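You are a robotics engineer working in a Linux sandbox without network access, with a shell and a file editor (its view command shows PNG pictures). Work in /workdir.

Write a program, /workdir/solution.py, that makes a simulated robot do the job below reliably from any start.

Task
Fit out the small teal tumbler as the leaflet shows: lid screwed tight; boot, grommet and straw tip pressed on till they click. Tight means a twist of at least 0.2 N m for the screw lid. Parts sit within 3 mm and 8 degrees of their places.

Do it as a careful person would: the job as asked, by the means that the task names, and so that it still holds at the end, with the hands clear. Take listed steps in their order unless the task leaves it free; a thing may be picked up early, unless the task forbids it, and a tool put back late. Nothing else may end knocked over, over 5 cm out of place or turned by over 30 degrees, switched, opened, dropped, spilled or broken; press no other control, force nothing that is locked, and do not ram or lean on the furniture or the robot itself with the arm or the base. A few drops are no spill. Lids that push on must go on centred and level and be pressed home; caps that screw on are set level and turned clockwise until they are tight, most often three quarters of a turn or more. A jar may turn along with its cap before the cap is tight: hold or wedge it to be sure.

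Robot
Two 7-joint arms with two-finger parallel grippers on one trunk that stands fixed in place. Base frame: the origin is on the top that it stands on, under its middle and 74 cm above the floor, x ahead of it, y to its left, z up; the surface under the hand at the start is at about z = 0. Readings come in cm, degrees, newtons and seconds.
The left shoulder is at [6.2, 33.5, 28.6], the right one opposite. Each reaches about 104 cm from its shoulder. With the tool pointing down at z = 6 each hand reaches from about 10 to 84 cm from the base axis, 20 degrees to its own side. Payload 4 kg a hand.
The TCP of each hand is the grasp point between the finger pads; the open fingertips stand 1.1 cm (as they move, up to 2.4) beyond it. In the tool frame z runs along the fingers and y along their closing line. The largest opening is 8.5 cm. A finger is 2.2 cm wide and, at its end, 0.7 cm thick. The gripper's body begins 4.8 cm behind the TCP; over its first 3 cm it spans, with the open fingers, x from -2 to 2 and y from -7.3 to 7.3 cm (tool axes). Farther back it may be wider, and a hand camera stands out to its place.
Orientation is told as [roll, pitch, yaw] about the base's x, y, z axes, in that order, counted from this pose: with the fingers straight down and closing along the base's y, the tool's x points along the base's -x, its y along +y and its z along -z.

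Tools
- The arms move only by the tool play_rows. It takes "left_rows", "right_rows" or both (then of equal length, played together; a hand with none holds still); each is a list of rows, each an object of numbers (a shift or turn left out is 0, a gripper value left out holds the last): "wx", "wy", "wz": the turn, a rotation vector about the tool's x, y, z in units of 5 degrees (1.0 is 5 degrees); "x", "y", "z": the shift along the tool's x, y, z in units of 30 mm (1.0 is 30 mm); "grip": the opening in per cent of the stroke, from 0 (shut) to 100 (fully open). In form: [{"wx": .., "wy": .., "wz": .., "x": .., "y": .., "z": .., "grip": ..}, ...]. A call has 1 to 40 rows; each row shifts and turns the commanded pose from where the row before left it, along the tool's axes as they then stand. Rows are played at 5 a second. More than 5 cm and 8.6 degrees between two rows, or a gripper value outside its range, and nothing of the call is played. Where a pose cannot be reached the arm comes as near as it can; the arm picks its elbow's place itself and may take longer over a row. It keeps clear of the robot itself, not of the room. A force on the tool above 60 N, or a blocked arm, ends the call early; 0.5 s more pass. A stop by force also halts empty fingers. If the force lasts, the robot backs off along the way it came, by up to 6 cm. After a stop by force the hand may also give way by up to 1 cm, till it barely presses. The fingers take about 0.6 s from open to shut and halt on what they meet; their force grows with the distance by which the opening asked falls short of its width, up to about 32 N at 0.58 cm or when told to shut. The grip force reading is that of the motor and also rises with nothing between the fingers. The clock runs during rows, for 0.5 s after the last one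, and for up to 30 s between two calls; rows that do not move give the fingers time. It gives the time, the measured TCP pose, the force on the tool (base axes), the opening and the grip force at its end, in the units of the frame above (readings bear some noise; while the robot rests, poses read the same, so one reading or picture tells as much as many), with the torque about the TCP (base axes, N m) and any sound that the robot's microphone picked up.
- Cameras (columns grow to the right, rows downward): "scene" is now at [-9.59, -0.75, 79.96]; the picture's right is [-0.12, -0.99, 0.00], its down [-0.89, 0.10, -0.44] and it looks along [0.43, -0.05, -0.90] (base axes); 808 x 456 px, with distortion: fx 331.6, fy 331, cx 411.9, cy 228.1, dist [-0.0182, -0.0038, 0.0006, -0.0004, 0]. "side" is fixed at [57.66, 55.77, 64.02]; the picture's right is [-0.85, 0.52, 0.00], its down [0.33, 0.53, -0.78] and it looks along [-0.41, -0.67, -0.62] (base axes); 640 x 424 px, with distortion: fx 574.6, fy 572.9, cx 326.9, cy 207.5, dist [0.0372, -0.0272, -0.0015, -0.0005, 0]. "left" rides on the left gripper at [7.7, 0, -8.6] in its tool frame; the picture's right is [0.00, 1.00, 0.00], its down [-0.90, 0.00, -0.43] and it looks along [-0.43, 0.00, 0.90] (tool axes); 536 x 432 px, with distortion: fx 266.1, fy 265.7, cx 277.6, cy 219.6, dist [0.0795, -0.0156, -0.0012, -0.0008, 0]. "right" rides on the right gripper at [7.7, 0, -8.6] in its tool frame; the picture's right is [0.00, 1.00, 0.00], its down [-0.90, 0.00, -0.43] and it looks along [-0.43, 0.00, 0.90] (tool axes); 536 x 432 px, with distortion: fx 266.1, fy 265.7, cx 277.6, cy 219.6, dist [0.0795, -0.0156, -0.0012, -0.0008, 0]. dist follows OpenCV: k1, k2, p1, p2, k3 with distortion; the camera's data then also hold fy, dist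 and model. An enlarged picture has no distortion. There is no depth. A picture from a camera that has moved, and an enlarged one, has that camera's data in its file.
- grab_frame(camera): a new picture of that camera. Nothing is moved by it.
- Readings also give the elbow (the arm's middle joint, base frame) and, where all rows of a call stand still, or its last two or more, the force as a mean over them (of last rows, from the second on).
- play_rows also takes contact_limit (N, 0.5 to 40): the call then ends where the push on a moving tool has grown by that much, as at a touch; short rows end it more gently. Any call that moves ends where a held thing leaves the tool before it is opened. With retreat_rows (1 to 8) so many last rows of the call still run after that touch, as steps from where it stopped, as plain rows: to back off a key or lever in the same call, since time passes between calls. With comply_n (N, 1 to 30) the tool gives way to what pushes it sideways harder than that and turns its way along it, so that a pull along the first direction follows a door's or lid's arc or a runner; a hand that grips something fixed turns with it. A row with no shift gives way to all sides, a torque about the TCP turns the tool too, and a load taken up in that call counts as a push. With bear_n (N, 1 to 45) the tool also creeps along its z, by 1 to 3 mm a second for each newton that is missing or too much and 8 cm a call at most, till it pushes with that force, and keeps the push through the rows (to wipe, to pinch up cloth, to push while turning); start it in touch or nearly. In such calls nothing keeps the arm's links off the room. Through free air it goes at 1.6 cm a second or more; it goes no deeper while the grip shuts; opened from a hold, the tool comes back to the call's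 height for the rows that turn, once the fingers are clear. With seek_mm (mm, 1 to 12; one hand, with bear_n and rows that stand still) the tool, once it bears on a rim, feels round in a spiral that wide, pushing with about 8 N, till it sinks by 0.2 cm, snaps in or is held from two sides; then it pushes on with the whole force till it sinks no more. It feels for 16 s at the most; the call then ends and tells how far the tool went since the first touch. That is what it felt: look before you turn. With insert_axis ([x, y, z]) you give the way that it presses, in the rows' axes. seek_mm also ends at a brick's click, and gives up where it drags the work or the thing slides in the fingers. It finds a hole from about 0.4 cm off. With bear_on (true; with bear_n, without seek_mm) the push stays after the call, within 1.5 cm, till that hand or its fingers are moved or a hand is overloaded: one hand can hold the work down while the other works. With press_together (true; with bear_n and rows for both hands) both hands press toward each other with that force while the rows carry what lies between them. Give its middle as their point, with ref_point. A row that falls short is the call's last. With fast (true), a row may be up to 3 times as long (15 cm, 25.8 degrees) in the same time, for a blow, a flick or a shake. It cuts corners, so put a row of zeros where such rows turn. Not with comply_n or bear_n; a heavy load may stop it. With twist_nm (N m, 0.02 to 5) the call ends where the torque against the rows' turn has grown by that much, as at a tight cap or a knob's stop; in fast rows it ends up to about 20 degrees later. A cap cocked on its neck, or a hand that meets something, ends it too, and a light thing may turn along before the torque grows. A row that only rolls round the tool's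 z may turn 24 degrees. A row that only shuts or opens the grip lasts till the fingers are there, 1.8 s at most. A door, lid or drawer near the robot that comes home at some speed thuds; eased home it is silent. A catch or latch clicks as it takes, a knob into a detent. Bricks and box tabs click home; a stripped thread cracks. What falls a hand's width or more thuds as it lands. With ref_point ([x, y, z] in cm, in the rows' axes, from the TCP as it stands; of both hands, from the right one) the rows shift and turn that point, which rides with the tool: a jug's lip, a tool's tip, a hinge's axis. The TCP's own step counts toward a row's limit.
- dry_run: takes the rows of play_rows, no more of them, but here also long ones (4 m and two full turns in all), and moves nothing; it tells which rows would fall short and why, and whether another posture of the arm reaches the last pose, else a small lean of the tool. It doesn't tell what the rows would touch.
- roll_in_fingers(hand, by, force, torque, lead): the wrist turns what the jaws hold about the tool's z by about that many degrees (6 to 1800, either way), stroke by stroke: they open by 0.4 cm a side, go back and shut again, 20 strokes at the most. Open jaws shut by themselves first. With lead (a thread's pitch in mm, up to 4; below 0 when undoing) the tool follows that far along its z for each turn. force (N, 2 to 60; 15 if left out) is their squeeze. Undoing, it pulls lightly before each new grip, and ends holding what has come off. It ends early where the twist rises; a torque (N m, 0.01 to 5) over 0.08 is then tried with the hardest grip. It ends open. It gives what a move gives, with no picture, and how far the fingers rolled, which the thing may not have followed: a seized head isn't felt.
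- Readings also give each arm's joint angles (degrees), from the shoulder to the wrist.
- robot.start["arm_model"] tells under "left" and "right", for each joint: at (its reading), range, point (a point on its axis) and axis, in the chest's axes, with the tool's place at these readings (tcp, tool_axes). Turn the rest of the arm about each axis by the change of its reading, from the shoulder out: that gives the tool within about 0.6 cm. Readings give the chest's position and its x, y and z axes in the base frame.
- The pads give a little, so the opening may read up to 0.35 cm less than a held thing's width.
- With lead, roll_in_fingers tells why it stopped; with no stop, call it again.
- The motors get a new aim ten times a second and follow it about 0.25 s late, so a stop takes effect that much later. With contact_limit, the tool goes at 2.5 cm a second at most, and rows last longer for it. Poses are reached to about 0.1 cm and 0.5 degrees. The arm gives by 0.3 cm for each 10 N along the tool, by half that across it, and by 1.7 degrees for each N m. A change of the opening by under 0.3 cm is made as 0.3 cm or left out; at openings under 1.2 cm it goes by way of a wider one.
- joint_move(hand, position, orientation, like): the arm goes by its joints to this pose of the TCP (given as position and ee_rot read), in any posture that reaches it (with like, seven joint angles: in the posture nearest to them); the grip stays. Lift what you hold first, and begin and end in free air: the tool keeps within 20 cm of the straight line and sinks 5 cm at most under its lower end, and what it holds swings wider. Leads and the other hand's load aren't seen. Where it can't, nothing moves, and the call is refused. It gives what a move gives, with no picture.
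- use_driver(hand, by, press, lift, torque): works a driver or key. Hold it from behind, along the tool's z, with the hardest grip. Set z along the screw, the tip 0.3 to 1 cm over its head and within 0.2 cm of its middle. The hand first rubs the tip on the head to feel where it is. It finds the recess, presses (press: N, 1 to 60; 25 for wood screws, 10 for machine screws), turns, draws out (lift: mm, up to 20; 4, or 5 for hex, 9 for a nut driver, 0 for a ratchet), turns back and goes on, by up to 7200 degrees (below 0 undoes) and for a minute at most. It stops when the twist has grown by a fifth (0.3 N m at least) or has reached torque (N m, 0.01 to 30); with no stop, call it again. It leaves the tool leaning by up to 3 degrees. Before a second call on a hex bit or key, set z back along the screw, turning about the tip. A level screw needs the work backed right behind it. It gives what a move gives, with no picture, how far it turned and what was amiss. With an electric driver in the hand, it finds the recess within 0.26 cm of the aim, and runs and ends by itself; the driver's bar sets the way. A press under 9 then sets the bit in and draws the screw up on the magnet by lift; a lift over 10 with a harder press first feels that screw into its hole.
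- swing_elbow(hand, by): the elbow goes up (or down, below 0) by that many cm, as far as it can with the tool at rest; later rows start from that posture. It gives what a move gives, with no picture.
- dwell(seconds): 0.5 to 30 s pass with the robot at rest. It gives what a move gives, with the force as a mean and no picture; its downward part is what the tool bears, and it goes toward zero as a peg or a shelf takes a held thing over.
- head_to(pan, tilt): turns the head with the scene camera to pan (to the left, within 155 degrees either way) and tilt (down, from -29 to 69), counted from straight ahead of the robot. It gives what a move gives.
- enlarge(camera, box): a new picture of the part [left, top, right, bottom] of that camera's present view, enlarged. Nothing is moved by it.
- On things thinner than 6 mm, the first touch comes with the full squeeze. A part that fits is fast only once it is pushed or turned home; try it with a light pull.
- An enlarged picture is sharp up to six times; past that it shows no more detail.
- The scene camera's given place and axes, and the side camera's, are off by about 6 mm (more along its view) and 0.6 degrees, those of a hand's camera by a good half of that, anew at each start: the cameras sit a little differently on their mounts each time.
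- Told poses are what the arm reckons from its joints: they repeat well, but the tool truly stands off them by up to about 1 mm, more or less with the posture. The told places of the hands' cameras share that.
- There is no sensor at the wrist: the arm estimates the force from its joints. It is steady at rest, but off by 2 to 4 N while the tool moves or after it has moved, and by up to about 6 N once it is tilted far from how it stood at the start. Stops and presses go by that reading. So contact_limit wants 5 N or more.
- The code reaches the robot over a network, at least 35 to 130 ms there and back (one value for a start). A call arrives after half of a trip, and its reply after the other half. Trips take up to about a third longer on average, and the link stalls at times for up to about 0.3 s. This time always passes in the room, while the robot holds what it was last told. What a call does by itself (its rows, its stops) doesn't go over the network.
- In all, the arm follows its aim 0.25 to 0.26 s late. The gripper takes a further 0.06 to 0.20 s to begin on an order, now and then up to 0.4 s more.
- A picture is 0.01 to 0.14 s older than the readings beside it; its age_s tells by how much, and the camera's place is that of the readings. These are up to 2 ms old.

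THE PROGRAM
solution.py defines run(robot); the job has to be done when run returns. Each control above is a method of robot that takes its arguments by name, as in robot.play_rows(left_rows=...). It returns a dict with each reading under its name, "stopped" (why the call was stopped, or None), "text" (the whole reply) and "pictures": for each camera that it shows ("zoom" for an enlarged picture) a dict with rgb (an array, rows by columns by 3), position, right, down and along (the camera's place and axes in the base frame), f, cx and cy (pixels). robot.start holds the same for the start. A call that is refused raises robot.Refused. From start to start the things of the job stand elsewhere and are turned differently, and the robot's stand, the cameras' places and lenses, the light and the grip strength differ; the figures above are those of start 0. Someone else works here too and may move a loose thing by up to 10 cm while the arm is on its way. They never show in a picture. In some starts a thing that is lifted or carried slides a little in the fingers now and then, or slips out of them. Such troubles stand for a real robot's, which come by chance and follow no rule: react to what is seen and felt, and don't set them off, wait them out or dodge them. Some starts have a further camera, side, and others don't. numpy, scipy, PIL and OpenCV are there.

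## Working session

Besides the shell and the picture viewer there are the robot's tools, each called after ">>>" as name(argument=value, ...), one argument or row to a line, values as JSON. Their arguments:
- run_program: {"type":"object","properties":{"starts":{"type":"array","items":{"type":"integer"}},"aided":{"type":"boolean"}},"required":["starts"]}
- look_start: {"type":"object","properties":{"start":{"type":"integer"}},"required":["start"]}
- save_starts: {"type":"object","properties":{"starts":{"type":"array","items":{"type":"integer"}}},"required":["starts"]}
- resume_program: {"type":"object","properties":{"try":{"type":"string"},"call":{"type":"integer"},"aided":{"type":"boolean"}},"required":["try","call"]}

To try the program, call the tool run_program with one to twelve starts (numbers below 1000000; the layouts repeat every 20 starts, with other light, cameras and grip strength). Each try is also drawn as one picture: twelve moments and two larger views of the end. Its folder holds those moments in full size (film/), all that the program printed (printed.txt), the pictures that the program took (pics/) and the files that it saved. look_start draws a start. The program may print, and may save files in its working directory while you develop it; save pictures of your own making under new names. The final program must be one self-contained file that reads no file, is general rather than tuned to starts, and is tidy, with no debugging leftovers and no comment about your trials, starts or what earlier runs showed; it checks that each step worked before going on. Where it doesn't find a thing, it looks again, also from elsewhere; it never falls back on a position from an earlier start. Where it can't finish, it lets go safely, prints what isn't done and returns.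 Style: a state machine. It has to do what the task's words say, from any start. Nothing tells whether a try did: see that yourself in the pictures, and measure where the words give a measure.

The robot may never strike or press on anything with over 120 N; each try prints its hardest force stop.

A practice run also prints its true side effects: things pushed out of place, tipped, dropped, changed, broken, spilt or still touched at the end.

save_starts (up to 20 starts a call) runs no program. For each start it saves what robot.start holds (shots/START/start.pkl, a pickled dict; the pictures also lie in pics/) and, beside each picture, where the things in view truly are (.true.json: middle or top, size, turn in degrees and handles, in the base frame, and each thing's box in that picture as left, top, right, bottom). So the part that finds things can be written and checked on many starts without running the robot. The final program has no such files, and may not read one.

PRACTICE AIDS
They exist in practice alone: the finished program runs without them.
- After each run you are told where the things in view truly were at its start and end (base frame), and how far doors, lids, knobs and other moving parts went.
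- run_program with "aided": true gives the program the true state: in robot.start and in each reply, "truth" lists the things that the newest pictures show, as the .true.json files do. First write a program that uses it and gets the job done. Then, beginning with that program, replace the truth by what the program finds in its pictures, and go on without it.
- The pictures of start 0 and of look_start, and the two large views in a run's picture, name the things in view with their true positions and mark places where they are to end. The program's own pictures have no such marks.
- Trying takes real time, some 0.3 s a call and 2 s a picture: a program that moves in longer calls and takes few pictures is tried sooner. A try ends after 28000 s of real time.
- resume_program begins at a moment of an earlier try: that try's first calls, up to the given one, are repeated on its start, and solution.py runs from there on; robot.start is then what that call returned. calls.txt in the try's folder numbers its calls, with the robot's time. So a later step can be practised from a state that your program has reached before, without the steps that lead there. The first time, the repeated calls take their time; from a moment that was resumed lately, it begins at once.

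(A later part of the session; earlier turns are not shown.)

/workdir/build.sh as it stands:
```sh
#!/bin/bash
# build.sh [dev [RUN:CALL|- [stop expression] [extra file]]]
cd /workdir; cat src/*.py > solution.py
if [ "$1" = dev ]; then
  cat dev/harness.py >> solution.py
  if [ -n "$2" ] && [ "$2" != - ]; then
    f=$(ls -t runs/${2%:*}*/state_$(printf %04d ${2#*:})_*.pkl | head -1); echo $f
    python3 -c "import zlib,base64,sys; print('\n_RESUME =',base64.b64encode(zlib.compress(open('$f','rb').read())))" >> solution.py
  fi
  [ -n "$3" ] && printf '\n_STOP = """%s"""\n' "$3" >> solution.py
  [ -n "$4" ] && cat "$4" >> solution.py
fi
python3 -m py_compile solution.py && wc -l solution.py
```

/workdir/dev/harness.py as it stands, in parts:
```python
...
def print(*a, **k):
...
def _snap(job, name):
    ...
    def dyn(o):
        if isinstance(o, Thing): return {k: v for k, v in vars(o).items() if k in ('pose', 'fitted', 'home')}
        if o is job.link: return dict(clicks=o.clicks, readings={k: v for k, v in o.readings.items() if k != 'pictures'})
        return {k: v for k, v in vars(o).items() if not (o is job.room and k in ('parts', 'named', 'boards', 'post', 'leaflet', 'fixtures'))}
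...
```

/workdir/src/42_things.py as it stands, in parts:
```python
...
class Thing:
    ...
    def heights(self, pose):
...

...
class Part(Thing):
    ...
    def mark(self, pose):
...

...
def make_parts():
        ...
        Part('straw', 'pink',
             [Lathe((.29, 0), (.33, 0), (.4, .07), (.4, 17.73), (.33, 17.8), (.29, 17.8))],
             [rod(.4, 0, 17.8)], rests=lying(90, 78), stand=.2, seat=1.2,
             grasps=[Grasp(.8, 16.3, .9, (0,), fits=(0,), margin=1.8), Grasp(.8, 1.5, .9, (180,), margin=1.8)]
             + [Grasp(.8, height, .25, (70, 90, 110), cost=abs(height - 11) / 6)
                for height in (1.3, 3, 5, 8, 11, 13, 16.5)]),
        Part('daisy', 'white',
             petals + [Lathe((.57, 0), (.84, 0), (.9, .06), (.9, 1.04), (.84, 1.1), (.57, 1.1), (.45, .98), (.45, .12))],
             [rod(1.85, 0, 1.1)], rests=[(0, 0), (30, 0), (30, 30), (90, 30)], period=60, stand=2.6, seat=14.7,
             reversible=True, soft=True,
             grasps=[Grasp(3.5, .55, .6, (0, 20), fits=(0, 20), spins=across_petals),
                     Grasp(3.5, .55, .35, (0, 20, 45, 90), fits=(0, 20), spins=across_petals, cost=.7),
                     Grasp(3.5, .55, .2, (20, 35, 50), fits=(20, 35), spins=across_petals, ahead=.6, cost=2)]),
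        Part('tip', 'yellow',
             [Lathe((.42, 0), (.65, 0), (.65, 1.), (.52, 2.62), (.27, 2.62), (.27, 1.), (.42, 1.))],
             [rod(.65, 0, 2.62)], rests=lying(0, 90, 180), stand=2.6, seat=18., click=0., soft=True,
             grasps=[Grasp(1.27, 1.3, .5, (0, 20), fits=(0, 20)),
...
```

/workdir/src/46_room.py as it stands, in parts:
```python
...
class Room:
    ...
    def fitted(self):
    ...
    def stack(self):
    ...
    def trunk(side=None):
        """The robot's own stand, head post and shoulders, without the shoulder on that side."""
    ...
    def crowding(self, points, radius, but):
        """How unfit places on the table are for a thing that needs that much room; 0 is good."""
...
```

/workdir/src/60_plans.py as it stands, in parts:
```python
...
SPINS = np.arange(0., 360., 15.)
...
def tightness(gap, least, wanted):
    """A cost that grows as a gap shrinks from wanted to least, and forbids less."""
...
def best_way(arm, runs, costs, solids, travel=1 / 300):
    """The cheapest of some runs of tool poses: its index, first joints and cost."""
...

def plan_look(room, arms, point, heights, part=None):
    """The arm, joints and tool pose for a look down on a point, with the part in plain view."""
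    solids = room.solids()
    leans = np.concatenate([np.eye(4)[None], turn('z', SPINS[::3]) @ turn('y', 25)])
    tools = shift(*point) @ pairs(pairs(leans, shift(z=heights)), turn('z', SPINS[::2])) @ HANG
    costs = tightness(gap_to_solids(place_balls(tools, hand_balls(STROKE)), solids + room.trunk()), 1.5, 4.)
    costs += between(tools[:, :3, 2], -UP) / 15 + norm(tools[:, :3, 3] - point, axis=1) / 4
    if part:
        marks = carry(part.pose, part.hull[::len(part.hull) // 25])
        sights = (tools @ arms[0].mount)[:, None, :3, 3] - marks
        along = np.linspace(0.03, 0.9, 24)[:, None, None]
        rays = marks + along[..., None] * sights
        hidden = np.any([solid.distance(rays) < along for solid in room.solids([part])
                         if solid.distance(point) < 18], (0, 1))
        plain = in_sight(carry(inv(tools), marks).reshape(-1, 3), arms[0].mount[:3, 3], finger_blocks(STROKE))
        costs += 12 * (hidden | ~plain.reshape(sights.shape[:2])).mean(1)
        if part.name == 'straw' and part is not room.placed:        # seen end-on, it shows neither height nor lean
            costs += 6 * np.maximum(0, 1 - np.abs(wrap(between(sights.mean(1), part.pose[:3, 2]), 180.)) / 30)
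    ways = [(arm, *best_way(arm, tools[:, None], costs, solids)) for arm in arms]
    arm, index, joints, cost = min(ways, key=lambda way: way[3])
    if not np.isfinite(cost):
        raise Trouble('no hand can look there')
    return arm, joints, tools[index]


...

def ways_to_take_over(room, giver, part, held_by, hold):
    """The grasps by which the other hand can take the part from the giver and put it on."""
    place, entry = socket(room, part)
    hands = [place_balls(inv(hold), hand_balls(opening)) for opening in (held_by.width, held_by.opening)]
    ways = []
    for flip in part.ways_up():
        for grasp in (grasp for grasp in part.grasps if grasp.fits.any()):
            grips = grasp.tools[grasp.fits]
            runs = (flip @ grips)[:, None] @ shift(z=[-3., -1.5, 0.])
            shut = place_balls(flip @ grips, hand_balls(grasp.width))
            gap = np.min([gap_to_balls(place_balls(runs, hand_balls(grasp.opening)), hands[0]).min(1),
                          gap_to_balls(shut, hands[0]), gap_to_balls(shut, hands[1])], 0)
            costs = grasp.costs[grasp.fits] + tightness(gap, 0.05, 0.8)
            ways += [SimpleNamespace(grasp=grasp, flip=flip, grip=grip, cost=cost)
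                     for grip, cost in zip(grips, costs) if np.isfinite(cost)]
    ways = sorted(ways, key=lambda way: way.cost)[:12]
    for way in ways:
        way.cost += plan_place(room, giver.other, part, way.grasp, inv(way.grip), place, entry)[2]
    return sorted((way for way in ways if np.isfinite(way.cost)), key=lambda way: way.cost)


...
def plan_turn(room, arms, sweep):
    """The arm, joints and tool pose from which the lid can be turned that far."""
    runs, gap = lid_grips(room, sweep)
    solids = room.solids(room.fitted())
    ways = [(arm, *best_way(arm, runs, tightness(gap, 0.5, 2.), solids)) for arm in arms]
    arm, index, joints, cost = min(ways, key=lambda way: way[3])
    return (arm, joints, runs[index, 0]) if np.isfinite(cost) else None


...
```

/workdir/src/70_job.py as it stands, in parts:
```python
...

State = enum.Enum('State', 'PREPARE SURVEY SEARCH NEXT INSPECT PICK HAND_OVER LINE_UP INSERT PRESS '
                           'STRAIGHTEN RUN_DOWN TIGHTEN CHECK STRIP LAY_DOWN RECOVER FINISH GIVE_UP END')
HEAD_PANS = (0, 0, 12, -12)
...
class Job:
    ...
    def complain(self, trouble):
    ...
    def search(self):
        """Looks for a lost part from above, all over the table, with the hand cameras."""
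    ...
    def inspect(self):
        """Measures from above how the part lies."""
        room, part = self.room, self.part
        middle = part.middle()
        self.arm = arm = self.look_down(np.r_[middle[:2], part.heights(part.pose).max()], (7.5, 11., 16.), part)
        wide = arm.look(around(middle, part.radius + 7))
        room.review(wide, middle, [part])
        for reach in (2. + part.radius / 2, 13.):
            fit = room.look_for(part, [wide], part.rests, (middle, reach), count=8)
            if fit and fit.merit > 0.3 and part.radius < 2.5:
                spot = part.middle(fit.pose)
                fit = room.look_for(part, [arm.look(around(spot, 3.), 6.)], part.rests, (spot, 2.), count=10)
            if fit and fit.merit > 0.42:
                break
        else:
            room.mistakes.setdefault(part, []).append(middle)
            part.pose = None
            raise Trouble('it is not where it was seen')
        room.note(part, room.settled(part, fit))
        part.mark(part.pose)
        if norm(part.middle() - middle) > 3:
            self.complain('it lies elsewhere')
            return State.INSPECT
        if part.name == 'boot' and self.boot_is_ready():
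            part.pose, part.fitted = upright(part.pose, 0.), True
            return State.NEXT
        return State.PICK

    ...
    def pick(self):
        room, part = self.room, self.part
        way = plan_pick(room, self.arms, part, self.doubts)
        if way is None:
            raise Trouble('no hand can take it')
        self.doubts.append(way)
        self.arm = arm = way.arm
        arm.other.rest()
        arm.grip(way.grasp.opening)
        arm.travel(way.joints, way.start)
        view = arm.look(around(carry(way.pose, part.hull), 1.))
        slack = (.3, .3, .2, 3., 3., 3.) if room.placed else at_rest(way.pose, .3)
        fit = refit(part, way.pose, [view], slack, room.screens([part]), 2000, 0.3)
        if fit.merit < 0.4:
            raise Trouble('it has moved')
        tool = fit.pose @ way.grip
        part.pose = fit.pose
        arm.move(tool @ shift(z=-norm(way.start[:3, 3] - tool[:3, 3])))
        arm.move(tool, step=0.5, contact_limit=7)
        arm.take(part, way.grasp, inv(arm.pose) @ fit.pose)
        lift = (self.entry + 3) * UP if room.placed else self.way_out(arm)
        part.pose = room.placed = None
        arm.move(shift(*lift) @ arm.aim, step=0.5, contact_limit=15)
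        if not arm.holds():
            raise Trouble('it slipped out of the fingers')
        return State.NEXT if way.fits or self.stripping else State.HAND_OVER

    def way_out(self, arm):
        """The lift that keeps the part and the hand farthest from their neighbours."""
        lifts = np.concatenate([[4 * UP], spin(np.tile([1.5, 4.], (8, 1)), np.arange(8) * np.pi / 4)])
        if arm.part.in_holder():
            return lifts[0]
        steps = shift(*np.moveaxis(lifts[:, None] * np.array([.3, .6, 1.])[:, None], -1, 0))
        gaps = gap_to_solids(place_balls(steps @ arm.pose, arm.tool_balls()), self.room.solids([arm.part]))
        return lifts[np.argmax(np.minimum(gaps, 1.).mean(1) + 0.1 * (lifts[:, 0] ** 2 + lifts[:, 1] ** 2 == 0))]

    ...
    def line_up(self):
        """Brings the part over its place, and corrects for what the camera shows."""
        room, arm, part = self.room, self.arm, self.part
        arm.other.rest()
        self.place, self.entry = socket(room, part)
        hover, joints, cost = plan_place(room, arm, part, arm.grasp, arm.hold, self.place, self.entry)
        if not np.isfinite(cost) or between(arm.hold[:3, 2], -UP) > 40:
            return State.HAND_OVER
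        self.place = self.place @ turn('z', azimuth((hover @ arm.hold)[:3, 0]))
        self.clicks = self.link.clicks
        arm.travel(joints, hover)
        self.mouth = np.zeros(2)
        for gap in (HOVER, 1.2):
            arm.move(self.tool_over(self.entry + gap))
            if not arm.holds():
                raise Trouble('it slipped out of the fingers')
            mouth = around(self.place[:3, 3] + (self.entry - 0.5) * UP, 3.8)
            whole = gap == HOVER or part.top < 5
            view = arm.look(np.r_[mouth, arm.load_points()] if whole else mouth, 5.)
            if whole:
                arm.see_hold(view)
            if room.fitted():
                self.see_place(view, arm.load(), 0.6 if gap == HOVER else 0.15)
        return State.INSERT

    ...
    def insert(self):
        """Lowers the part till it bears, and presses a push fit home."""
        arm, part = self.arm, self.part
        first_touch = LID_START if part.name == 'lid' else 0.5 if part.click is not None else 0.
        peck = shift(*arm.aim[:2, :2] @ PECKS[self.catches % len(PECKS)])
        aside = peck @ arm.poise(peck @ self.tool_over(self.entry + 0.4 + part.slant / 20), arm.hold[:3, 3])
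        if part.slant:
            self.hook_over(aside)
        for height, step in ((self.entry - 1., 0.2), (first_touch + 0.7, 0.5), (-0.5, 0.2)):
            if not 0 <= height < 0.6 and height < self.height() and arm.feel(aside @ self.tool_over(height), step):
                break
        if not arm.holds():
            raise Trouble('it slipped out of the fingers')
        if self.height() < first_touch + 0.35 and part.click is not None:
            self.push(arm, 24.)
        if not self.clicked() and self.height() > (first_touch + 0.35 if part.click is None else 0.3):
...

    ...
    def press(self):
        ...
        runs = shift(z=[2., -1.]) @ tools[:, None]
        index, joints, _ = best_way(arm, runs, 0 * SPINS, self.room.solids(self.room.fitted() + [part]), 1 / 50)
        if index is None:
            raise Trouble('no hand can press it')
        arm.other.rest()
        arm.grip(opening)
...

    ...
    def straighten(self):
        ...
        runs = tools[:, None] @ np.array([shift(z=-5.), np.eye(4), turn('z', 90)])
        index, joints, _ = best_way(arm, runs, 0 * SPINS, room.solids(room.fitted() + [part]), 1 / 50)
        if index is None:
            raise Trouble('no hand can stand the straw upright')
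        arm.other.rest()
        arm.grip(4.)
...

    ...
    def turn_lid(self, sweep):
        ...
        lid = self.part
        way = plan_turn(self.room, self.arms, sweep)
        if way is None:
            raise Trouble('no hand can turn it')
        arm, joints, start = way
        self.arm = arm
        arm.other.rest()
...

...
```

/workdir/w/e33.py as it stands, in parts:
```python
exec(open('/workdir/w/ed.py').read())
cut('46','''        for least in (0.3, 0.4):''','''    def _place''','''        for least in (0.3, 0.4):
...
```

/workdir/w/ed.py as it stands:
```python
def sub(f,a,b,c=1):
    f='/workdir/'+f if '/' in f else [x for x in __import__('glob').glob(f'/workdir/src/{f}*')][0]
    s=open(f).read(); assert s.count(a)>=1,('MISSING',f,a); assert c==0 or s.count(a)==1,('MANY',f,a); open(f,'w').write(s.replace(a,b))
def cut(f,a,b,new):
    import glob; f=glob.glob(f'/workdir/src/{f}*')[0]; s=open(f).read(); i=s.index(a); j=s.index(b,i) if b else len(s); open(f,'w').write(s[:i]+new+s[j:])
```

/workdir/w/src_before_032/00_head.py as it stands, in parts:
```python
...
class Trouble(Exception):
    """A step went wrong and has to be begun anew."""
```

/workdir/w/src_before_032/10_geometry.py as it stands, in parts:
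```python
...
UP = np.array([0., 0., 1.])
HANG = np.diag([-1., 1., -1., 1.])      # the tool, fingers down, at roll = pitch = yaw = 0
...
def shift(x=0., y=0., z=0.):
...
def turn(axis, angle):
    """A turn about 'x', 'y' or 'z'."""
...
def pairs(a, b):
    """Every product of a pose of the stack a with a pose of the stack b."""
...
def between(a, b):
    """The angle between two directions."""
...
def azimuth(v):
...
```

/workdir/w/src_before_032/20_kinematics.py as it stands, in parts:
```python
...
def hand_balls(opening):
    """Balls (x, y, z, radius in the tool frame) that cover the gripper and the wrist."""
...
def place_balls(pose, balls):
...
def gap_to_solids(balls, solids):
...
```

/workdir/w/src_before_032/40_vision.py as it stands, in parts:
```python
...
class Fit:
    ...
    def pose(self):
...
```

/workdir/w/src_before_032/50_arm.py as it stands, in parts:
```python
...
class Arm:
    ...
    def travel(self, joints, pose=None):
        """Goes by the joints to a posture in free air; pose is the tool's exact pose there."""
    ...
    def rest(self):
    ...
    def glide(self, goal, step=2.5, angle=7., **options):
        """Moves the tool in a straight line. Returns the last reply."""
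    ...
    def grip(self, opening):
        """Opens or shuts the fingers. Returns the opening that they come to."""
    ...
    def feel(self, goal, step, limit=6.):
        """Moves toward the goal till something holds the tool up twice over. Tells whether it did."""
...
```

```bash
cd /workdir; cat > w/e34.py <<'E'
exec(open('/workdir/w/ed.py').read())
sub('42','''rests=[(0, 0), (30, 0), (30, 30), (90, 30)], period=60,''','''rests=[(0, 0), (25, 0), (25, 30), (50, 30), (90, 30)], period=60,''')
sub('60','''def ways_to_take_over(''','''def plan_drag(room, arms, part):
    """How shut fingertips on the part's top can draw it to a freer place: the arm, joints and tool poses."""
    solids, middle, axis = room.solids([part]), part.middle(), part.pose[:3, 2]
    pulls = (turn('z', azimuth(axis) + SPINS[::2]) @ shift(6.))[:, :3, 3]
    swept = shift(*np.moveaxis(pulls[:, None] * [[.3], [.6], [1.]] + 0.3 * UP, -1, 0)) @ part.pose
    costs = room.crowding(middle * (1, 1, 0) + pulls, part.radius + 3, [part])
    costs += norm(middle + pulls - room.middle(), axis=1) / 10
    costs += 3 * np.abs(np.cross(pulls, axis)[:, 2])        # what lies on its side would only roll
    costs[gap_to_solids(place_balls(swept, part.balls), solids).min(1) < 0] = np.inf
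    pull = pulls[np.argmin(costs)]
    tools = pairs(pairs(turn('z', SPINS[::2]), turn('y', [0., 15., 30., 45.])), turn('z', SPINS[::3])) @ HANG
    balls = place_balls(tools, hand_balls(0.))
    lowest = balls[np.arange(len(tools)), np.argmin(balls[..., 2] - balls[..., 3], 1)]
    top = np.r_[middle[:2], part.heights(part.pose).max()]
    tools = shift(*(top - lowest[:, :3] + lowest[:, 3:] * UP).T) @ tools
    runs = shift(*np.transpose([2 * UP, 0 * UP, pull, pull + 2 * UP])) @ tools[:, None]
    gap = gap_to_solids(place_balls(runs, hand_balls(0.)), solids + room.trunk()).min(1)
    costs = tightness(gap, 0.1, 1.) + between(tools[:, :3, 2], -UP) / 15 + costs.min()
    arm, index, joints = best_arm(arms, runs, costs, solids, 'take it')
    return arm, joints, runs[index]


def ways_to_take_over(''')
sub('60','''def plan_look(''','''def best_arm(arms, runs, costs, solids, purpose, **options):
    """The arm that does best with one of the runs, that run's index and its first joints."""
    ways = [(arm, *best_way(arm, runs, costs, solids, **options)) for arm in arms]
    arm, index, joints, cost = min(ways, key=lambda way: way[3])
    if not np.isfinite(cost):
        raise Trouble(f'no hand can {purpose}')
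    return arm, index, joints


def plan_look(''')
sub('60','''    ways = [(arm, *best_way(arm, tools[:, None], costs, solids)) for arm in arms]
    arm, index, joints, cost = min(ways, key=lambda way: way[3])
    if not np.isfinite(cost):
        raise Trouble('no hand can look there')
''','''    arm, index, joints = best_arm(arms, tools[:, None], costs, solids, 'look there')
''')
sub('60','''    solids = room.solids(room.fitted())
    ways = [(arm, *best_way(arm, runs, tightness(gap, 0.5, 2.), solids)) for arm in arms]
    arm, index, joints, cost = min(ways, key=lambda way: way[3])
    return (arm, joints, runs[index, 0]) if np.isfinite(cost) else None
''','''    arm, index, joints = best_arm(arms, runs, tightness(gap, 0.5, 2.), room.solids(room.fitted()), 'turn it')
    return arm, joints, runs[index, 0]
''')
sub('70','''        way = plan_turn(self.room, self.arms, sweep)
        if way is None:
            raise Trouble('no hand can turn it')
        arm, joints, start = way
''','''        arm, joints, start = plan_turn(self.room, self.arms, sweep)
''')
sub('70','''        index, joints, _ = best_way(arm, runs, 0 * SPINS, self.room.solids(self.room.fitted() + [part]), 1 / 50)
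        if index is None:
            raise Trouble('no hand can press it')
''','''        solids = self.room.solids(self.room.stack())
        arm, index, joints = best_arm(self.arms, runs, 0 * SPINS, solids, 'press it', travel=1 / 50)
        self.arm = arm
''')
sub('70','''        arm, part = self.arm, self.part
        opening = max(''','''        part = self.part
        opening = max(''')
sub('70','''        index, joints, _ = best_way(arm, runs, 0 * SPINS, room.solids(room.fitted() + [part]), 1 / 50)
        if index is None:
            raise Trouble('no hand can stand the straw upright')
''','''        solids = room.solids(room.stack())
        arm, index, joints = best_arm(self.arms, runs, 0 * SPINS, solids, 'stand the straw upright', travel=1 / 50)
        self.arm = arm
''')
sub('70','''        room, arm, part = self.room, self.arm, self.part
        self.pinches += 1''','''        room, part = self.room, self.part
        self.pinches += 1''')
sub('70','''        if way is None:
            raise Trouble('no hand can take it')
        self.doubts''','''        if way is None:
            self.complain('no hand can take it where it lies')
            return State.CHECK if room.placed else State.DRAG
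        self.doubts''')
sub('70','''    def way_out(self''','''    def drag(self):
        """Draws the part to a freer place, with shut fingertips on its top."""
        arm, joints, (above, touch, end, _) = plan_drag(self.room, self.arms, self.part)
        arm.other.rest()
        arm.grip(0)
        arm.travel(joints, above)
        if arm.feel(shift(z=-0.5) @ touch, 0.2):
            arm.glide(shift(z=-0.15) @ end @ inv(touch) @ arm.aim, step=0.5)
            self.part.pose = end @ inv(touch) @ self.part.pose
            self.part.mark(self.part.pose)
        arm.glide(shift(z=3.) @ arm.aim)
        return State.INSPECT

    def way_out(self''')
sub('70',"""INSPECT PICK HAND_OVER LINE_UP INSERT PRESS '
                           'STRAIGHTEN""","""INSPECT DRAG PICK HAND_OVER LINE_UP INSERT '
                           'PRESS STRAIGHTEN""")
E
python3 w/e34.py; cat > w/x.py <<'E'

_pp = plan_pick; _once = []
def plan_pick(*a):
    if not _once: _once.append(1); return None
    return _pp(*a)
E
./build.sh dev 031_start330:446 "" w/x.py; grep -n "^44[4-7]" runs/031_start330/calls.txt
```

```text
runs/031_start330/state_0446_recover.pkl
2551 solution.py
444:444 833.4 s joint_move
445:445 834.5 s play_rows
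446:446 834.6 s enlarge
447:447 837.9 s play_rows
```

```bash
cd /workdir; sed -i "s/('pose', 'fitted', 'home')/('pose', 'fitted', 'foot')/" dev/harness.py; touch runs/031_start330/state_0446_pick.pkl runs/031_start329/state_0489_pick.pkl; ./build.sh dev 031_start330:446 "" w/x.py
```

```text
runs/031_start330/state_0446_pick.pkl
2551 solution.py
```

>>> resume_program(
  try="031_start330",
  call=446,
  aided=true,
)

```text
start 330: the program ran to its end; ended at 1130 s after 171 calls; force stops 0; side effects: none; picture: runs/034_start330/film.png
truly, at the start (base frame, cm): silicone boot middle [26.8, -1.9, 1.3], turned -110.0 degrees; ring handle middle [27.4, 15.8, 5.9], turned -73.0 degrees; seal ring middle [25.0, 25.5, 2.9], turned -73.0 degrees; drinking straw middle [34.9, -27.5, 9.1], turned -104.0 degrees; daisy topper middle [25.3, -20.5, 3.2], turned -104.0 degrees; small teal tumbler middle [34.7, 22.2, 4.6], turned -177.0 degrees; screw lid middle [35.1, -17.4, 2.8], turned 74.0 degrees; straw grommet middle [26.6, -15.1, 2.0], turned -104.0 degrees; straw tip middle [24.0, -25.8, 3.9], turned -104.0 degrees; tumbler leaflet middle [59.3, -9.8, 13.3], turned -83.0 degrees; cup parts board middle [32.0, 21.1, 4.6], turned -73.0 degrees; lid parts board middle [31.1, -21.9, 1.7], turned -104.0 degrees
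truly, at the end (base frame, cm): silicone boot middle [30.5, 1.5, 1.3], turned -165.0 degrees; ring handle middle [30.9, 2.9, 8.4], turned 71.0 degrees; seal ring middle [30.5, 1.5, 12.9], turned -133.0 degrees; drinking straw middle [30.5, 1.5, 10.1], turned 153.0 degrees; daisy topper middle [30.5, 1.5, 15.3], turned -111.0 degrees; small teal tumbler middle [30.5, 1.5, 6.8], turned -146.0 degrees; screw lid middle [30.5, 1.5, 12.8], turned -27.0 degrees; straw grommet middle [30.5, 1.5, 14.0], turned -103.0 degrees; straw tip middle [30.5, 1.5, 19.4], turned -43.0 degrees
[446] straw: no hand can take it where it lies
[617] The tumbler is fitted out.
cpu 27
```

```bash
cd /workdir; w/lg.sh 034_start330 446 500 v | cut -c1-190 | grep -v "fit settled\|fit refit" | head -50; ./build.sh dev 031_start329:489 "" w/x.py
```

```text
  447 r grip0.0 t=836.3 p=[27.01,-10.53,8.24] r=[-0.1,0.0,-60.1] F=[-0.3,-0.5,0.1] w=0.0 T[27.0,-10.6,0.4]/90 T[30.5,1.5,6.8]/0
  451 r n14 t=846.7 p=[27.58,-9.69,3.13] r=[0.0,0.1,-149.8] F=[-0.2,-0.4,0.7] w=0.0 T[27.0,-10.5,0.4]/90 T[30.5,1.5,6.8]/0 {c 6.0} STOP14
  452 r n4 t=847.8 p=[27.57,-9.69,3.13] r=[0.0,0.1,-149.8] F=[-0.2,-0.8,1.9] w=0.0 T[27.0,-10.5,0.4]/90 T[30.5,1.5,6.8]/0 {c 6.0} STOP3
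  453 r n14 t=851.2 p=[21.73,-8.27,3.14] r=[0.0,0.1,-149.9] F=[1.9,-0.7,3.1] w=0.0 T[22.6,-9.4,0.4]/90 T[30.5,1.5,6.8]/0
  454 r n3 t=852.3 p=[21.74,-8.24,6.03] r=[0.0,0.1,-149.8] F=[0.0,0.1,-0.8] w=0.0 T[22.5,-9.4,0.4]/90 T[30.5,1.5,6.8]/0
   after drag cpu 0.4: straw at [21.24 -9.05 0.4] err [-1.26 0.35 -0.] tilt 90.0/90
== inspect straw [454]
  456 r grip8.5 t=855.3 p=[21.27,-9.01,8.3] r=[-0.1,0.1,-149.9] F=[-1.0,0.4,-1.5] w=8.53 T[22.5,-9.4,0.4]/90 T[30.5,1.5,6.8]/0
  457 enlarge right [0,0,535,431]
     fit look_for:straw score 0.52 shown 1.00 step [0.98 -0.45 -0.51] [-0.03 -0.12 0.01]
     look_for 0.79 straw at [22.81 -9.53 0.19] err [0.31 -0.13 -0.21] tilt 92.7/90
   after inspect cpu 2.3: straw at [22.68 -9.43 0.4] err [0.18 -0.03 -0.] tilt 90.0/90
== pick straw [457]
  458 r grip2.4 t=859.2 p=[21.27,-9.01,8.3] r=[-0.1,0.1,-149.9] F=[-1.1,0.4,-1.3] w=2.37 T[22.5,-9.4,0.4]/90 T[30.5,1.5,6.8]/0
  461 enlarge right [62,0,495,348]
     fit pick:straw score 0.71 shown 1.00 step [-0.09 -0.05 -0.] [-0. -0. 0.26]
  462 r n2 t=864.9 p=[20.54,-8.95,4.75] r=[0.1,0.2,165.7] F=[-0.9,-1.0,1.1] w=2.37 T[22.5,-9.4,0.4]/90 T[30.5,1.5,6.8]/0
  463 r n6 t=866.7 p=[20.49,-8.96,2.62] r=[0.1,0.2,165.7] F=[-1.1,-0.4,0.4] w=2.37 T[22.5,-9.4,0.4]/90 T[30.5,1.5,6.8]/0 {c 7}
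  464 r grip0.0 t=867.8 p=[20.49,-8.97,2.61] r=[0.1,0.2,165.7] F=[-0.7,-0.6,0.1] w=0.75 T[22.5,-9.5,0.4]/90 T[30.5,1.5,6.8]/0
  465 r n10 t=870.4 p=[20.58,-7.46,6.52] r=[0.1,0.2,165.7] F=[-1.1,-0.2,-2.1] w=0.75 T[22.6,-8.0,4.3]/90 T[30.5,1.5,6.8]/0 {c 15}
   after pick cpu 0.6: straw at [22.68 -7.98 4.3] err [0.08 0.02 -0.] tilt 90.0/90
== hand_over straw [465]
  466 enlarge right [43,0,511,377]
     fit see_hold score 0.90 shown 0.79 step [-0.06 0.01 -0.] [-0.01 -0.2 0.17]
     fit see_hold score 0.90 shown 0.77 step [0.07 0.01 -0.14] [-0.08 0.12 0.17]
  470 l grip2.6 t=881.9 p=[33.98,44.96,46.98] r=[0.1,0.0,179.9] F=[0.7,-0.5,-0.7] w=2.55 T[30.9,-10.8,15.4]/29 T[30.5,1.5,6.8]/0
  474 enlarge left [189,133,367,277]
     fit see_hold score 0.89 shown 0.89 step [-0.18 -0.03 0.03] [0. 0.33 0.31]
     fit see_hold score 0.88 shown 0.89 step [-0.26 0. 0.04] [-0.02 0.36 0.22]
  475 l n2 t=890.2 p=[32.17,-4.98,25.79] r=[-27.6,11.7,8.4] F=[-0.2,0.7,-0.2] w=2.55 T[30.9,-10.8,15.4]/29 T[30.5,1.5,6.8]/0
  476 l n8 t=892.4 p=[31.82,-6.36,23.2] r=[-27.6,11.7,8.4] F=[1.3,0.7,0.7] w=2.55 T[30.9,-10.8,15.4]/29 T[30.5,1.5,6.8]/0 {c 8}
  477 l grip0.0 t=893.5 p=[31.83,-6.39,23.22] r=[-27.8,11.7,8.4] F=[1.4,-0.7,1.4] w=0.81 T[30.9,-10.8,15.3]/30 T[30.5,1.5,6.8]/0
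  478 r grip2.4 t=894.5 p=[32.13,-11.57,17.98] r=[38.6,-60.4,77.9] F=[-2.0,1.0,-1.5] w=2.37 T[30.9,-10.8,15.3]/30 T[30.5,1.5,6.8]/0
  479 r n6 t=896.2 p=[34.94,-16.42,20.27] r=[38.5,-60.4,77.9] F=[-0.9,2.4,-0.7] w=2.37 T[30.9,-10.8,15.3]/30 T[30.5,1.5,6.8]/0
   after hand_over cpu 3.8: straw at [30.92 -10.72 15.45] err [0.02 0.08 0.15] tilt 29.6/30
== line_up straw [479]
  484 l n2 t=906.6 p=[30.63,1.57,37.09] r=[-0.3,0.2,-45.0] F=[0.2,0.0,-0.7] w=0.81 T[30.6,1.4,28.0]/0 T[30.5,1.5,6.8]/0
  485 enlarge left [167,142,387,319]
     fit see_hold score 0.62 shown 0.88 step [0.09 0.16 0.] [0.31 -0.36 -0.06]
     fit see_hold score 0.62 shown 0.86 step [-0.59 0.17 0.11] [0.31 1.99 -0.52]
     fit see_hold score 0.55 shown 0.89 step [-0.24 0.15 0.51] [0.26 -19.73 -0.5]
     fit see_hold score 0.57 shown 0.87 step [-0.17 0.15 0.22] [0.27 21.95 -0.3]
     fit see_hold score 0.44 shown 0.49 step [-0.36 0.18 1.01] [0.49 -6.55 -2.23]
     fit see_hold score 0.56 shown 0.97 step [-0.95 0.11 -0.84] [1.18 5.44 2.5]
     fit cup_shift score 0.68 shown 0.57 step [-0.25 0.15 -0.] [0. 0. 0.]
     held straw at [30.64 1.6 28.15] err [-0.06 0.2 0.15] tilt 0.6/0 | top grommet at [30.41 1.61 13.96] err [-0.09 0.11 -0.04] tilt 0.0/0
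  486 l n3 t=908.2 p=[30.28,1.66,33.73] r=[-0.3,0.2,-44.9] F=[1.1,0.6,-0.5] w=0.81 T[30.3,1.6,24.6]/0 T[30.5,1.5,6.8]/0
  487 enlarge left [225,129,332,215]
     fit cup_shift score 0.87 shown 0.82 step [0.04 0.01 0.] [-0.07 0.05 -0.]
     held straw at [30.29 1.69 24.79] err [-0.01 0.09 0.09] tilt 0.6/0 | top grommet at [30.45 1.61 13.96] err [-0.05 0.11 -0.04] tilt 0.0/0
runs/031_start329/state_0489_pick.pkl
2551 solution.py
```

>>> resume_program(
  try="031_start329",
  call=489,
  aided=true,
)

```text
start 329: the program ran to its end; ended at 1097 s after 155 calls; force stops 0; side effects: none; picture: runs/035_start329/film.png
truly, at the start (base frame, cm): silicone boot middle [26.7, -0.7, 1.3], turned -74.0 degrees; ring handle middle [26.1, 17.6, 5.9], turned -97.0 degrees; seal ring middle [27.8, 27.4, 2.9], turned -97.0 degrees; drinking straw middle [35.9, -26.9, 9.1], turned -101.0 degrees; daisy topper middle [25.9, -20.5, 3.2], turned -101.0 degrees; small teal tumbler middle [37.3, 16.2, 4.6], turned -46.0 degrees; screw lid middle [40.2, -20.8, 2.8], turned 122.0 degrees; straw grommet middle [26.9, -15.1, 2.0], turned -101.0 degrees; straw tip middle [24.9, -25.9, 3.9], turned -101.0 degrees; tumbler leaflet middle [61.5, 12.9, 13.3], turned -92.0 degrees; lid parts board middle [31.8, -21.6, 1.7], turned -101.0 degrees; cup parts board middle [32.5, 20.5, 4.6], turned -97.0 degrees
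truly, at the end (base frame, cm): silicone boot middle [27.1, -0.9, 1.3], turned -117.0 degrees; ring handle middle [25.7, -1.4, 8.4], turned -163.0 degrees; seal ring middle [27.1, -0.9, 12.9], turned -109.0 degrees; drinking straw middle [27.1, -0.9, 10.1], turned 101.0 degrees; daisy topper middle [40.8, -5.1, 0.6], turned -91.0 degrees; small teal tumbler middle [27.1, -0.9, 6.8], turned -178.0 degrees; screw lid middle [27.1, -0.9, 12.8], turned 79.0 degrees; straw grommet middle [27.1, -0.9, 14.0], turned -141.0 degrees; straw tip middle [24.9, -25.9, 3.9], turned -101.0 degrees
[489] daisy: no hand can take it where it lies
[500] daisy: it lies elsewhere
[531] daisy: it catches on the way in
[542] daisy: it catches on the way in
[555] daisy: it catches on the way in
[568] daisy: it catches on the way in
[581] daisy: it catches on the way in
[594] daisy: it catches on the way in
[605] daisy: it catches on the way in
[622] daisy: it catches on the way in
[644] Not done: daisy, tip
cpu 32
```

```bash
cd /workdir; w/lg.sh 035_start329 489 570 v | cut -c1-190 | grep -v "fit settled\|fit refit" | head -90
```

```text
  490 l grip0.0 t=863.9 p=[30.45,9.13,7.92] r=[-13.0,-21.6,-102.6] F=[0.3,2.7,-1.1] w=0.0 T[28.3,6.9,0.6]/180 T[27.1,-0.8,6.8]/0
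  493 l n14 t=871.0 p=[28.81,7.51,3.48] r=[-0.1,0.2,-149.9] F=[-1.4,1.2,1.2] w=0.0 T[28.2,6.9,0.5]/180 T[27.1,-0.8,6.8]/0 {c 6.0} STOP13
  494 l n4 t=872.2 p=[28.79,7.55,3.47] r=[0.2,-0.1,-149.9] F=[-1.7,1.4,1.2] w=0.0 T[28.2,6.9,0.5]/180 T[27.1,-0.8,6.8]/0 {c 6.0} STOP3
  495 l n14 t=875.6 p=[34.8,7.5,3.35] r=[0.3,-0.1,-149.9] F=[-1.4,1.6,-1.0] w=0.0 T[28.3,6.9,0.6]/180 T[27.1,-0.8,6.8]/0
  496 l n3 t=876.7 p=[34.78,7.47,6.32] r=[0.3,-0.1,-149.9] F=[-0.4,1.6,-1.6] w=0.0 T[28.3,6.9,0.6]/180 T[27.1,-0.8,6.8]/0
   after drag cpu 0.5: daisy at [34.35 6.89 0.57] err [6.05 -0.01 -0.03] tilt 0.0/180
== inspect daisy [496]
  498 l grip8.5 t=879.8 p=[34.33,6.92,12.14] r=[0.3,-0.1,-149.9] F=[0.1,1.8,-0.4] w=8.53 T[28.3,6.9,0.6]/180 T[27.1,-0.8,6.8]/0
  499 enlarge left [154,93,382,276]
     fit look_for:daisy score 0.08 shown 1.00 step [-0.35 0.6 0.02] [-0.01 -0. -0.99]
     look_for 0.33 daisy at [30.51 7.87 1.84] err [2.21 0.97 1.24] tilt 96.8/180
  500 enlarge left [197,200,287,272]
     fit look_for:daisy score 0.18 shown 1.00 step [-0.33 -0.08 0.03] [-0.02 0.06 1.04]
     look_for 0.87 daisy at [28.34 6.86 0.61] err [0.04 -0.04 0.01] tilt 0.3/180
!! daisy: it lies elsewhere
   after inspect cpu 9.8: daisy at [28.31 6.85 0.55] err [0.01 -0.05 -0.05] tilt 0.0/180
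== inspect daisy [500]
  506 l grip8.5 t=903.5 p=[30.53,9.08,7.93] r=[13.4,21.2,77.5] F=[-0.4,0.6,0.2] w=8.53 T[28.3,6.9,0.6]/180 T[27.1,-0.8,6.8]/0
  507 enlarge left [111,89,417,336]
     fit look_for:daisy score 0.69 shown 1.00 step [0.01 0.16 -0.05] [0.02 0.05 0.06]
     look_for 0.71 daisy at [28.29 7.02 0.5] err [-0.01 0.12 -0.1] tilt 5.7/180
  508 enlarge left [224,180,325,262]
     fit look_for:daisy score 0.93 shown 1.00 step [0.04 -0.02 0.13] [-0.05 0.16 0.02]
     look_for 0.86 daisy at [28.34 7. 0.63] err [0.04 0.1 0.03] tilt 0.3/180
   after inspect cpu 9.5: daisy at [28.32 7.01 0.57] err [0.02 0.11 -0.03] tilt 0.0/180
== pick daisy [508]
  509 l grip5.1 t=914.1 p=[30.53,9.08,7.94] r=[13.4,21.2,77.5] F=[-0.5,0.7,0.1] w=5.12 T[28.3,6.9,0.6]/180 T[27.1,-0.8,6.8]/0
  511 enlarge left [188,181,366,324]
     fit pick:daisy score 0.84 shown 1.00 step [0.16 -0.06 -0.] [0. -0. -0.09]
  512 l n2 t=917.6 p=[29.38,7.39,5.05] r=[0.1,19.9,26.3] F=[-1.4,2.6,-0.1] w=5.12 T[28.3,6.9,0.6]/180 T[27.1,-0.8,6.8]/0
  513 l n6 t=919.4 p=[28.64,7.01,2.73] r=[0.1,20.0,26.3] F=[-0.2,0.9,-1.0] w=5.12 T[28.3,6.9,0.6]/180 T[27.1,-0.8,6.8]/0 {c 7}
  514 l grip0.0 t=920.5 p=[28.68,7.0,2.78] r=[0.1,19.9,26.3] F=[0.4,0.7,0.3] w=2.32 T[28.2,6.8,0.6]/178 T[27.1,-0.8,6.8]/0
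  515 l n10 t=923.1 p=[28.66,7.05,6.79] r=[0.1,19.9,26.3] F=[-1.7,1.6,-1.2] w=2.32 T[28.2,6.8,4.6]/178 T[27.1,-0.8,6.8]/0 {c 15}
   after pick cpu 0.4: daisy at [28.51 6.99 4.62] err [0.31 0.19 0.02] tilt 0.1/178
== line_up daisy [515]
  522 l n2 t=938.3 p=[27.09,-0.71,26.18] r=[0.2,20.0,138.2] F=[0.0,2.8,0.5] w=2.32 T[27.5,-1.1,24.0]/178 T[27.1,-0.8,6.8]/0
  523 enlarge left [206,214,351,331]
     fit see_hold score 0.67 shown 0.99 step [0.36 0. 0.01] [0.54 0.67 0.26]
     fit see_hold score 0.71 shown 0.99 step [0.31 0.01 0.08] [0.51 0.6 0.36]
     fit cup_shift score 0.71 shown 0.19 step [-0.06 0.01 0.] [0. -0. -0.]
     fit see_lean score 0.76 shown 0.13 step [-0.01 -0.01 0.] [0.24 1.35 0.]
     held daisy at [27.46 -1.06 24.13] err [-0.04 0.04 0.13] tilt 0.8/178 | top straw at [26.99 -0.8 10.1] err [-0.11 0.1 0.] tilt 2.0/1
  524 l n3 t=939.9 p=[26.89,-0.61,22.75] r=[0.8,19.2,138.4] F=[0.1,1.3,1.4] w=2.32 T[27.3,-1.0,20.6]/179 T[27.1,-0.8,6.8]/0
  525 enlarge left [209,214,346,325]
     fit see_hold score 0.64 shown 0.97 step [0.03 -0.01 0.01] [0.24 0.09 0.14]
     fit see_hold score 0.72 shown 0.98 step [-0.04 -0.01 0.11] [-0.08 -0.13 0.18]
     fit see_hold score 0.72 shown 0.98 step [-0.05 -0.01 0.12] [-0.12 -25.17 0.1]
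     fit see_hold score 0.41 shown 0.99 step [-0.2 -0.03 0.57] [-3.6 1.56 -3.]
     fit see_hold score 0.34 shown 0.97 step [-0.24 -0.02 0.21] [-6.72 -29.24 1.49]
     fit see_hold score 0.43 shown 0.99 step [-0.12 -0.03 0.57] [-3.42 20.08 -3.08]
     fit cup_shift score 0.79 shown 0.16 step [-0. 0.01 -0.] [0. -0. 0.]
     fit see_lean score 0.40 shown 0.05 step [-0. 0. 0.] [-1.63 -1.56 0.]
     held daisy at [27.25 -0.96 20.69] err [-0.05 0.04 0.09] tilt 0.2/179 | top straw at [26.99 -0.79 10.1] err [-0.11 0.11 0.] tilt 2.0/1
   after line_up cpu 1.8: daisy at [27.25 -0.96 20.69] err [-0.05 0.04 0.09] tilt 0.2/179
== insert daisy [525]
  526 l n2 t=941.5 p=[26.9,-0.63,22.56] r=[0.8,19.2,138.4] F=[-0.7,1.0,1.1] w=2.32 T[27.3,-1.0,20.4]/179 T[27.1,-0.8,6.8]/0
  527 l n2 t=942.5 p=[26.95,-0.52,22.26] r=[0.8,19.2,138.4] F=[-0.3,0.6,0.4] w=2.32 T[27.3,-0.9,20.1]/179 T[27.1,-0.8,6.8]/0
  528 l n2 t=943.4 p=[26.82,-0.6,21.96] r=[0.8,19.2,138.4] F=[0.3,1.2,-0.3] w=2.32 T[27.2,-1.0,19.8]/179 T[27.1,-0.8,6.8]/0
  529 l n9 t=945.0 p=[26.84,-0.73,21.71] r=[0.8,19.2,138.4] F=[0.4,1.9,2.0] w=2.32 T[27.2,-1.1,19.5]/179 T[27.1,-0.9,6.8]/0 {c 6.0} STOP5
  530 l n7 t=946.2 p=[26.9,-0.6,21.7] r=[0.8,19.2,138.4] F=[0.1,1.0,2.2] w=2.32 T[27.3,-1.0,19.5]/179 T[27.1,-0.9,6.8]/0 {c 6.0} STOP3
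  531 l n7 t=947.4 p=[26.88,-0.55,21.7] r=[1.2,19.4,138.5] F=[0.3,1.9,1.7] w=2.32 T[27.2,-1.0,19.5]/179 T[27.1,-0.9,6.8]/0 {c 6.0} STOP3
!! daisy: it catches on the way in
  532 l n3 t=948.6 p=[26.85,-0.61,23.56] r=[1.1,18.9,138.5] F=[-0.4,2.2,-0.5] w=2.32 T[27.2,-1.0,21.4]/179 T[27.1,-0.9,6.8]/0
   after insert cpu 0.0: daisy at [27.2 -0.96 21.5] err [-0. 0.04 0.1] tilt 0.3/179
== line_up daisy [532]
  534 l n2 t=950.6 p=[26.76,-0.48,26.1] r=[1.2,19.1,138.5] F=[-1.0,1.0,-0.1] w=2.32 T[27.1,-0.9,23.9]/179 T[27.1,-0.9,6.8]/0
  535 enlarge left [205,207,350,324]
     fit see_hold score 0.56 shown 0.98 step [-0.02 -0.01 0.] [-0.56 -0.43 0.12]
     fit see_hold score 0.58 shown 0.98 step [-0.09 -0.01 0.11] [-1.43 -0.92 0.07]
     fit see_hold score 0.55 shown 0.98 step [-0.14 -0.01 0.13] [-1.02 -18.96 0.23]
     fit see_hold score 0.46 shown 0.99 step [-0.26 -0.03 0.55] [-3.49 3.45 -2.89]
     fit see_hold score 0.34 shown 0.97 step [-0.46 -0.01 0.46] [1.8 -38.7 -1.81]
     fit see_hold score 0.43 shown 0.99 step [-0.23 -0.01 0.63] [-1.92 20.72 -2.11]
     fit cup_shift score 0.75 shown 0.31 step [0.02 0.01 0.] [0. -0. -0.]
     fit see_lean score 0.54 shown 0.24 step [-0. -0.01 -0.] [2.92 4.03 0.]
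     held daisy at [27.1 -0.82 24.03] err [-0. 0.08 0.13] tilt 0.9/179 | top straw at [26.73 -0.58 10.13] err [-0.37 0.32 0.03] tilt 6.9/1
  536 l n3 t=952.6 p=[27.25,-0.83,22.8] r=[0.7,19.7,138.3] F=[-1.6,0.8,0.4] w=2.32 T[27.6,-1.2,20.6]/178 T[27.1,-0.9,6.8]/0
  537 enlarge left [214,221,342,325]
     fit see_hold score 0.56 shown 0.98 step [-0.02 0.01 -0.] [-0.16 0.85 0.18]
     fit see_hold score 0.54 shown 0.99 step [-0.11 0.02 0.15] [0.16 3. 0.25]
     fit see_hold score 0.49 shown 0.99 step [-0.31 0.04 0.34] [0.96 -20.09 0.34]
     fit see_hold score 0.45 shown 0.98 step [-0.35 0.04 0.45] [-3.98 19.49 -2.16]
     fit see_hold score 0.44 shown 0.98 step [-0.36 0.03 0.34] [-1.59 -34.02 0.29]
     fit see_hold score 0.35 shown 1.00 step [-0.3 0.04 0.78] [-4.51 21.59 -2.22]
     fit cup_shift score 0.58 shown 0.11 step [-0.02 0. 0.] [-0. -0. -0.]
     fit see_lean score 0.19 shown 0.04 step [0. -0. -0.] [0.25 0.17 -0.]
     held daisy at [27.6 -1.17 20.73] err [-0. 0.03 0.13] tilt 0.9/178 | top straw at [26.71 -0.58 10.13] err [-0.39 0.32 0.03] tilt 6.9/1
   after line_up cpu 1.4: daisy at [27.6 -1.17 20.73] err [-0. 0.03 0.13] tilt 0.9/178
== insert daisy [537]
  538 l n2 t=954.2 p=[27.37,-0.99,22.55] r=[0.5,19.0,138.8] F=[-1.4,1.7,0.2] w=2.32 T[27.7,-1.3,20.4]/178 T[27.1,-0.9,6.8]/0
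```

```bash
cd /workdir; cat > w/s2.py <<'E'
import glob,re,collections,numpy as np
R=collections.defaultdict(list)
for f in sorted(glob.glob('/workdir/runs/0[23]*/log.txt')):
    st=None; w=None; 
    for l in open(f):
        if l.startswith('=='):
            st=l.split()[1:3]
            if st[0]=='insert' and w is not None: R[st[1]].append([w,0,f.split('/')[-2]])
        m=re.search(r' w=(\S+)',l)
        if m: w=float(m[1])
        if 'catches' in l and R[st[1]]: R[st[1]][-1][1]=1
for k,v in R.items():
    c=collections.Counter((round(x[0],1),x[1]) for x in v)
    print(k,sorted((w,c[w,0],c[w,1]) for w in {a for a,b in c}))
print([x for x in R['daisy'] if x[0]<3.1]); print([x for x in R['tip'] if x[0]<1.1])
E
python3 w/s2.py; python3 w/fm.py 3 520 035_start329:523,525,535
```

```text
tumbler [(5.1, 16, 0), (5.2, 30, 0)]
handle [(6.2, 8, 0), (6.3, 42, 0)]
seal [(0.8, 1, 0), (1.0, 4, 0), (1.1, 41, 4)]
lid [(5.8, 5, 0), (5.9, 24, 4), (6.0, 16, 0)]
grommet [(1.9, 2, 0), (2.0, 32, 0), (2.1, 3, 0), (2.2, 1, 0)]
straw [(0.8, 45, 0)]
daisy [(2.2, 1, 0), (2.3, 0, 8), (2.4, 0, 1), (3.5, 41, 1), (3.6, 1, 0)]
tip [(1.1, 3, 0), (1.2, 7, 0), (1.3, 29, 0)]
boot [(4.4, 1, 0), (4.6, 1, 0)]
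[[2.4, 1, '030_start320'], [2.25, 0, '031_start322'], [2.32, 1, '035_start329'], [2.32, 1, '035_start329'], [2.32, 1, '035_start329'], [2.32, 1, '035_start329'], [2.32, 1, '035_start329'], [2.32, 1, '035_start329'], [2.32, 1, '035_start329'], [2.32, 1, '035_start329']]
[[1.08, 0, '025_start212'], [1.08, 0, '030_start320'], [1.08, 0, '031_start324']]
```

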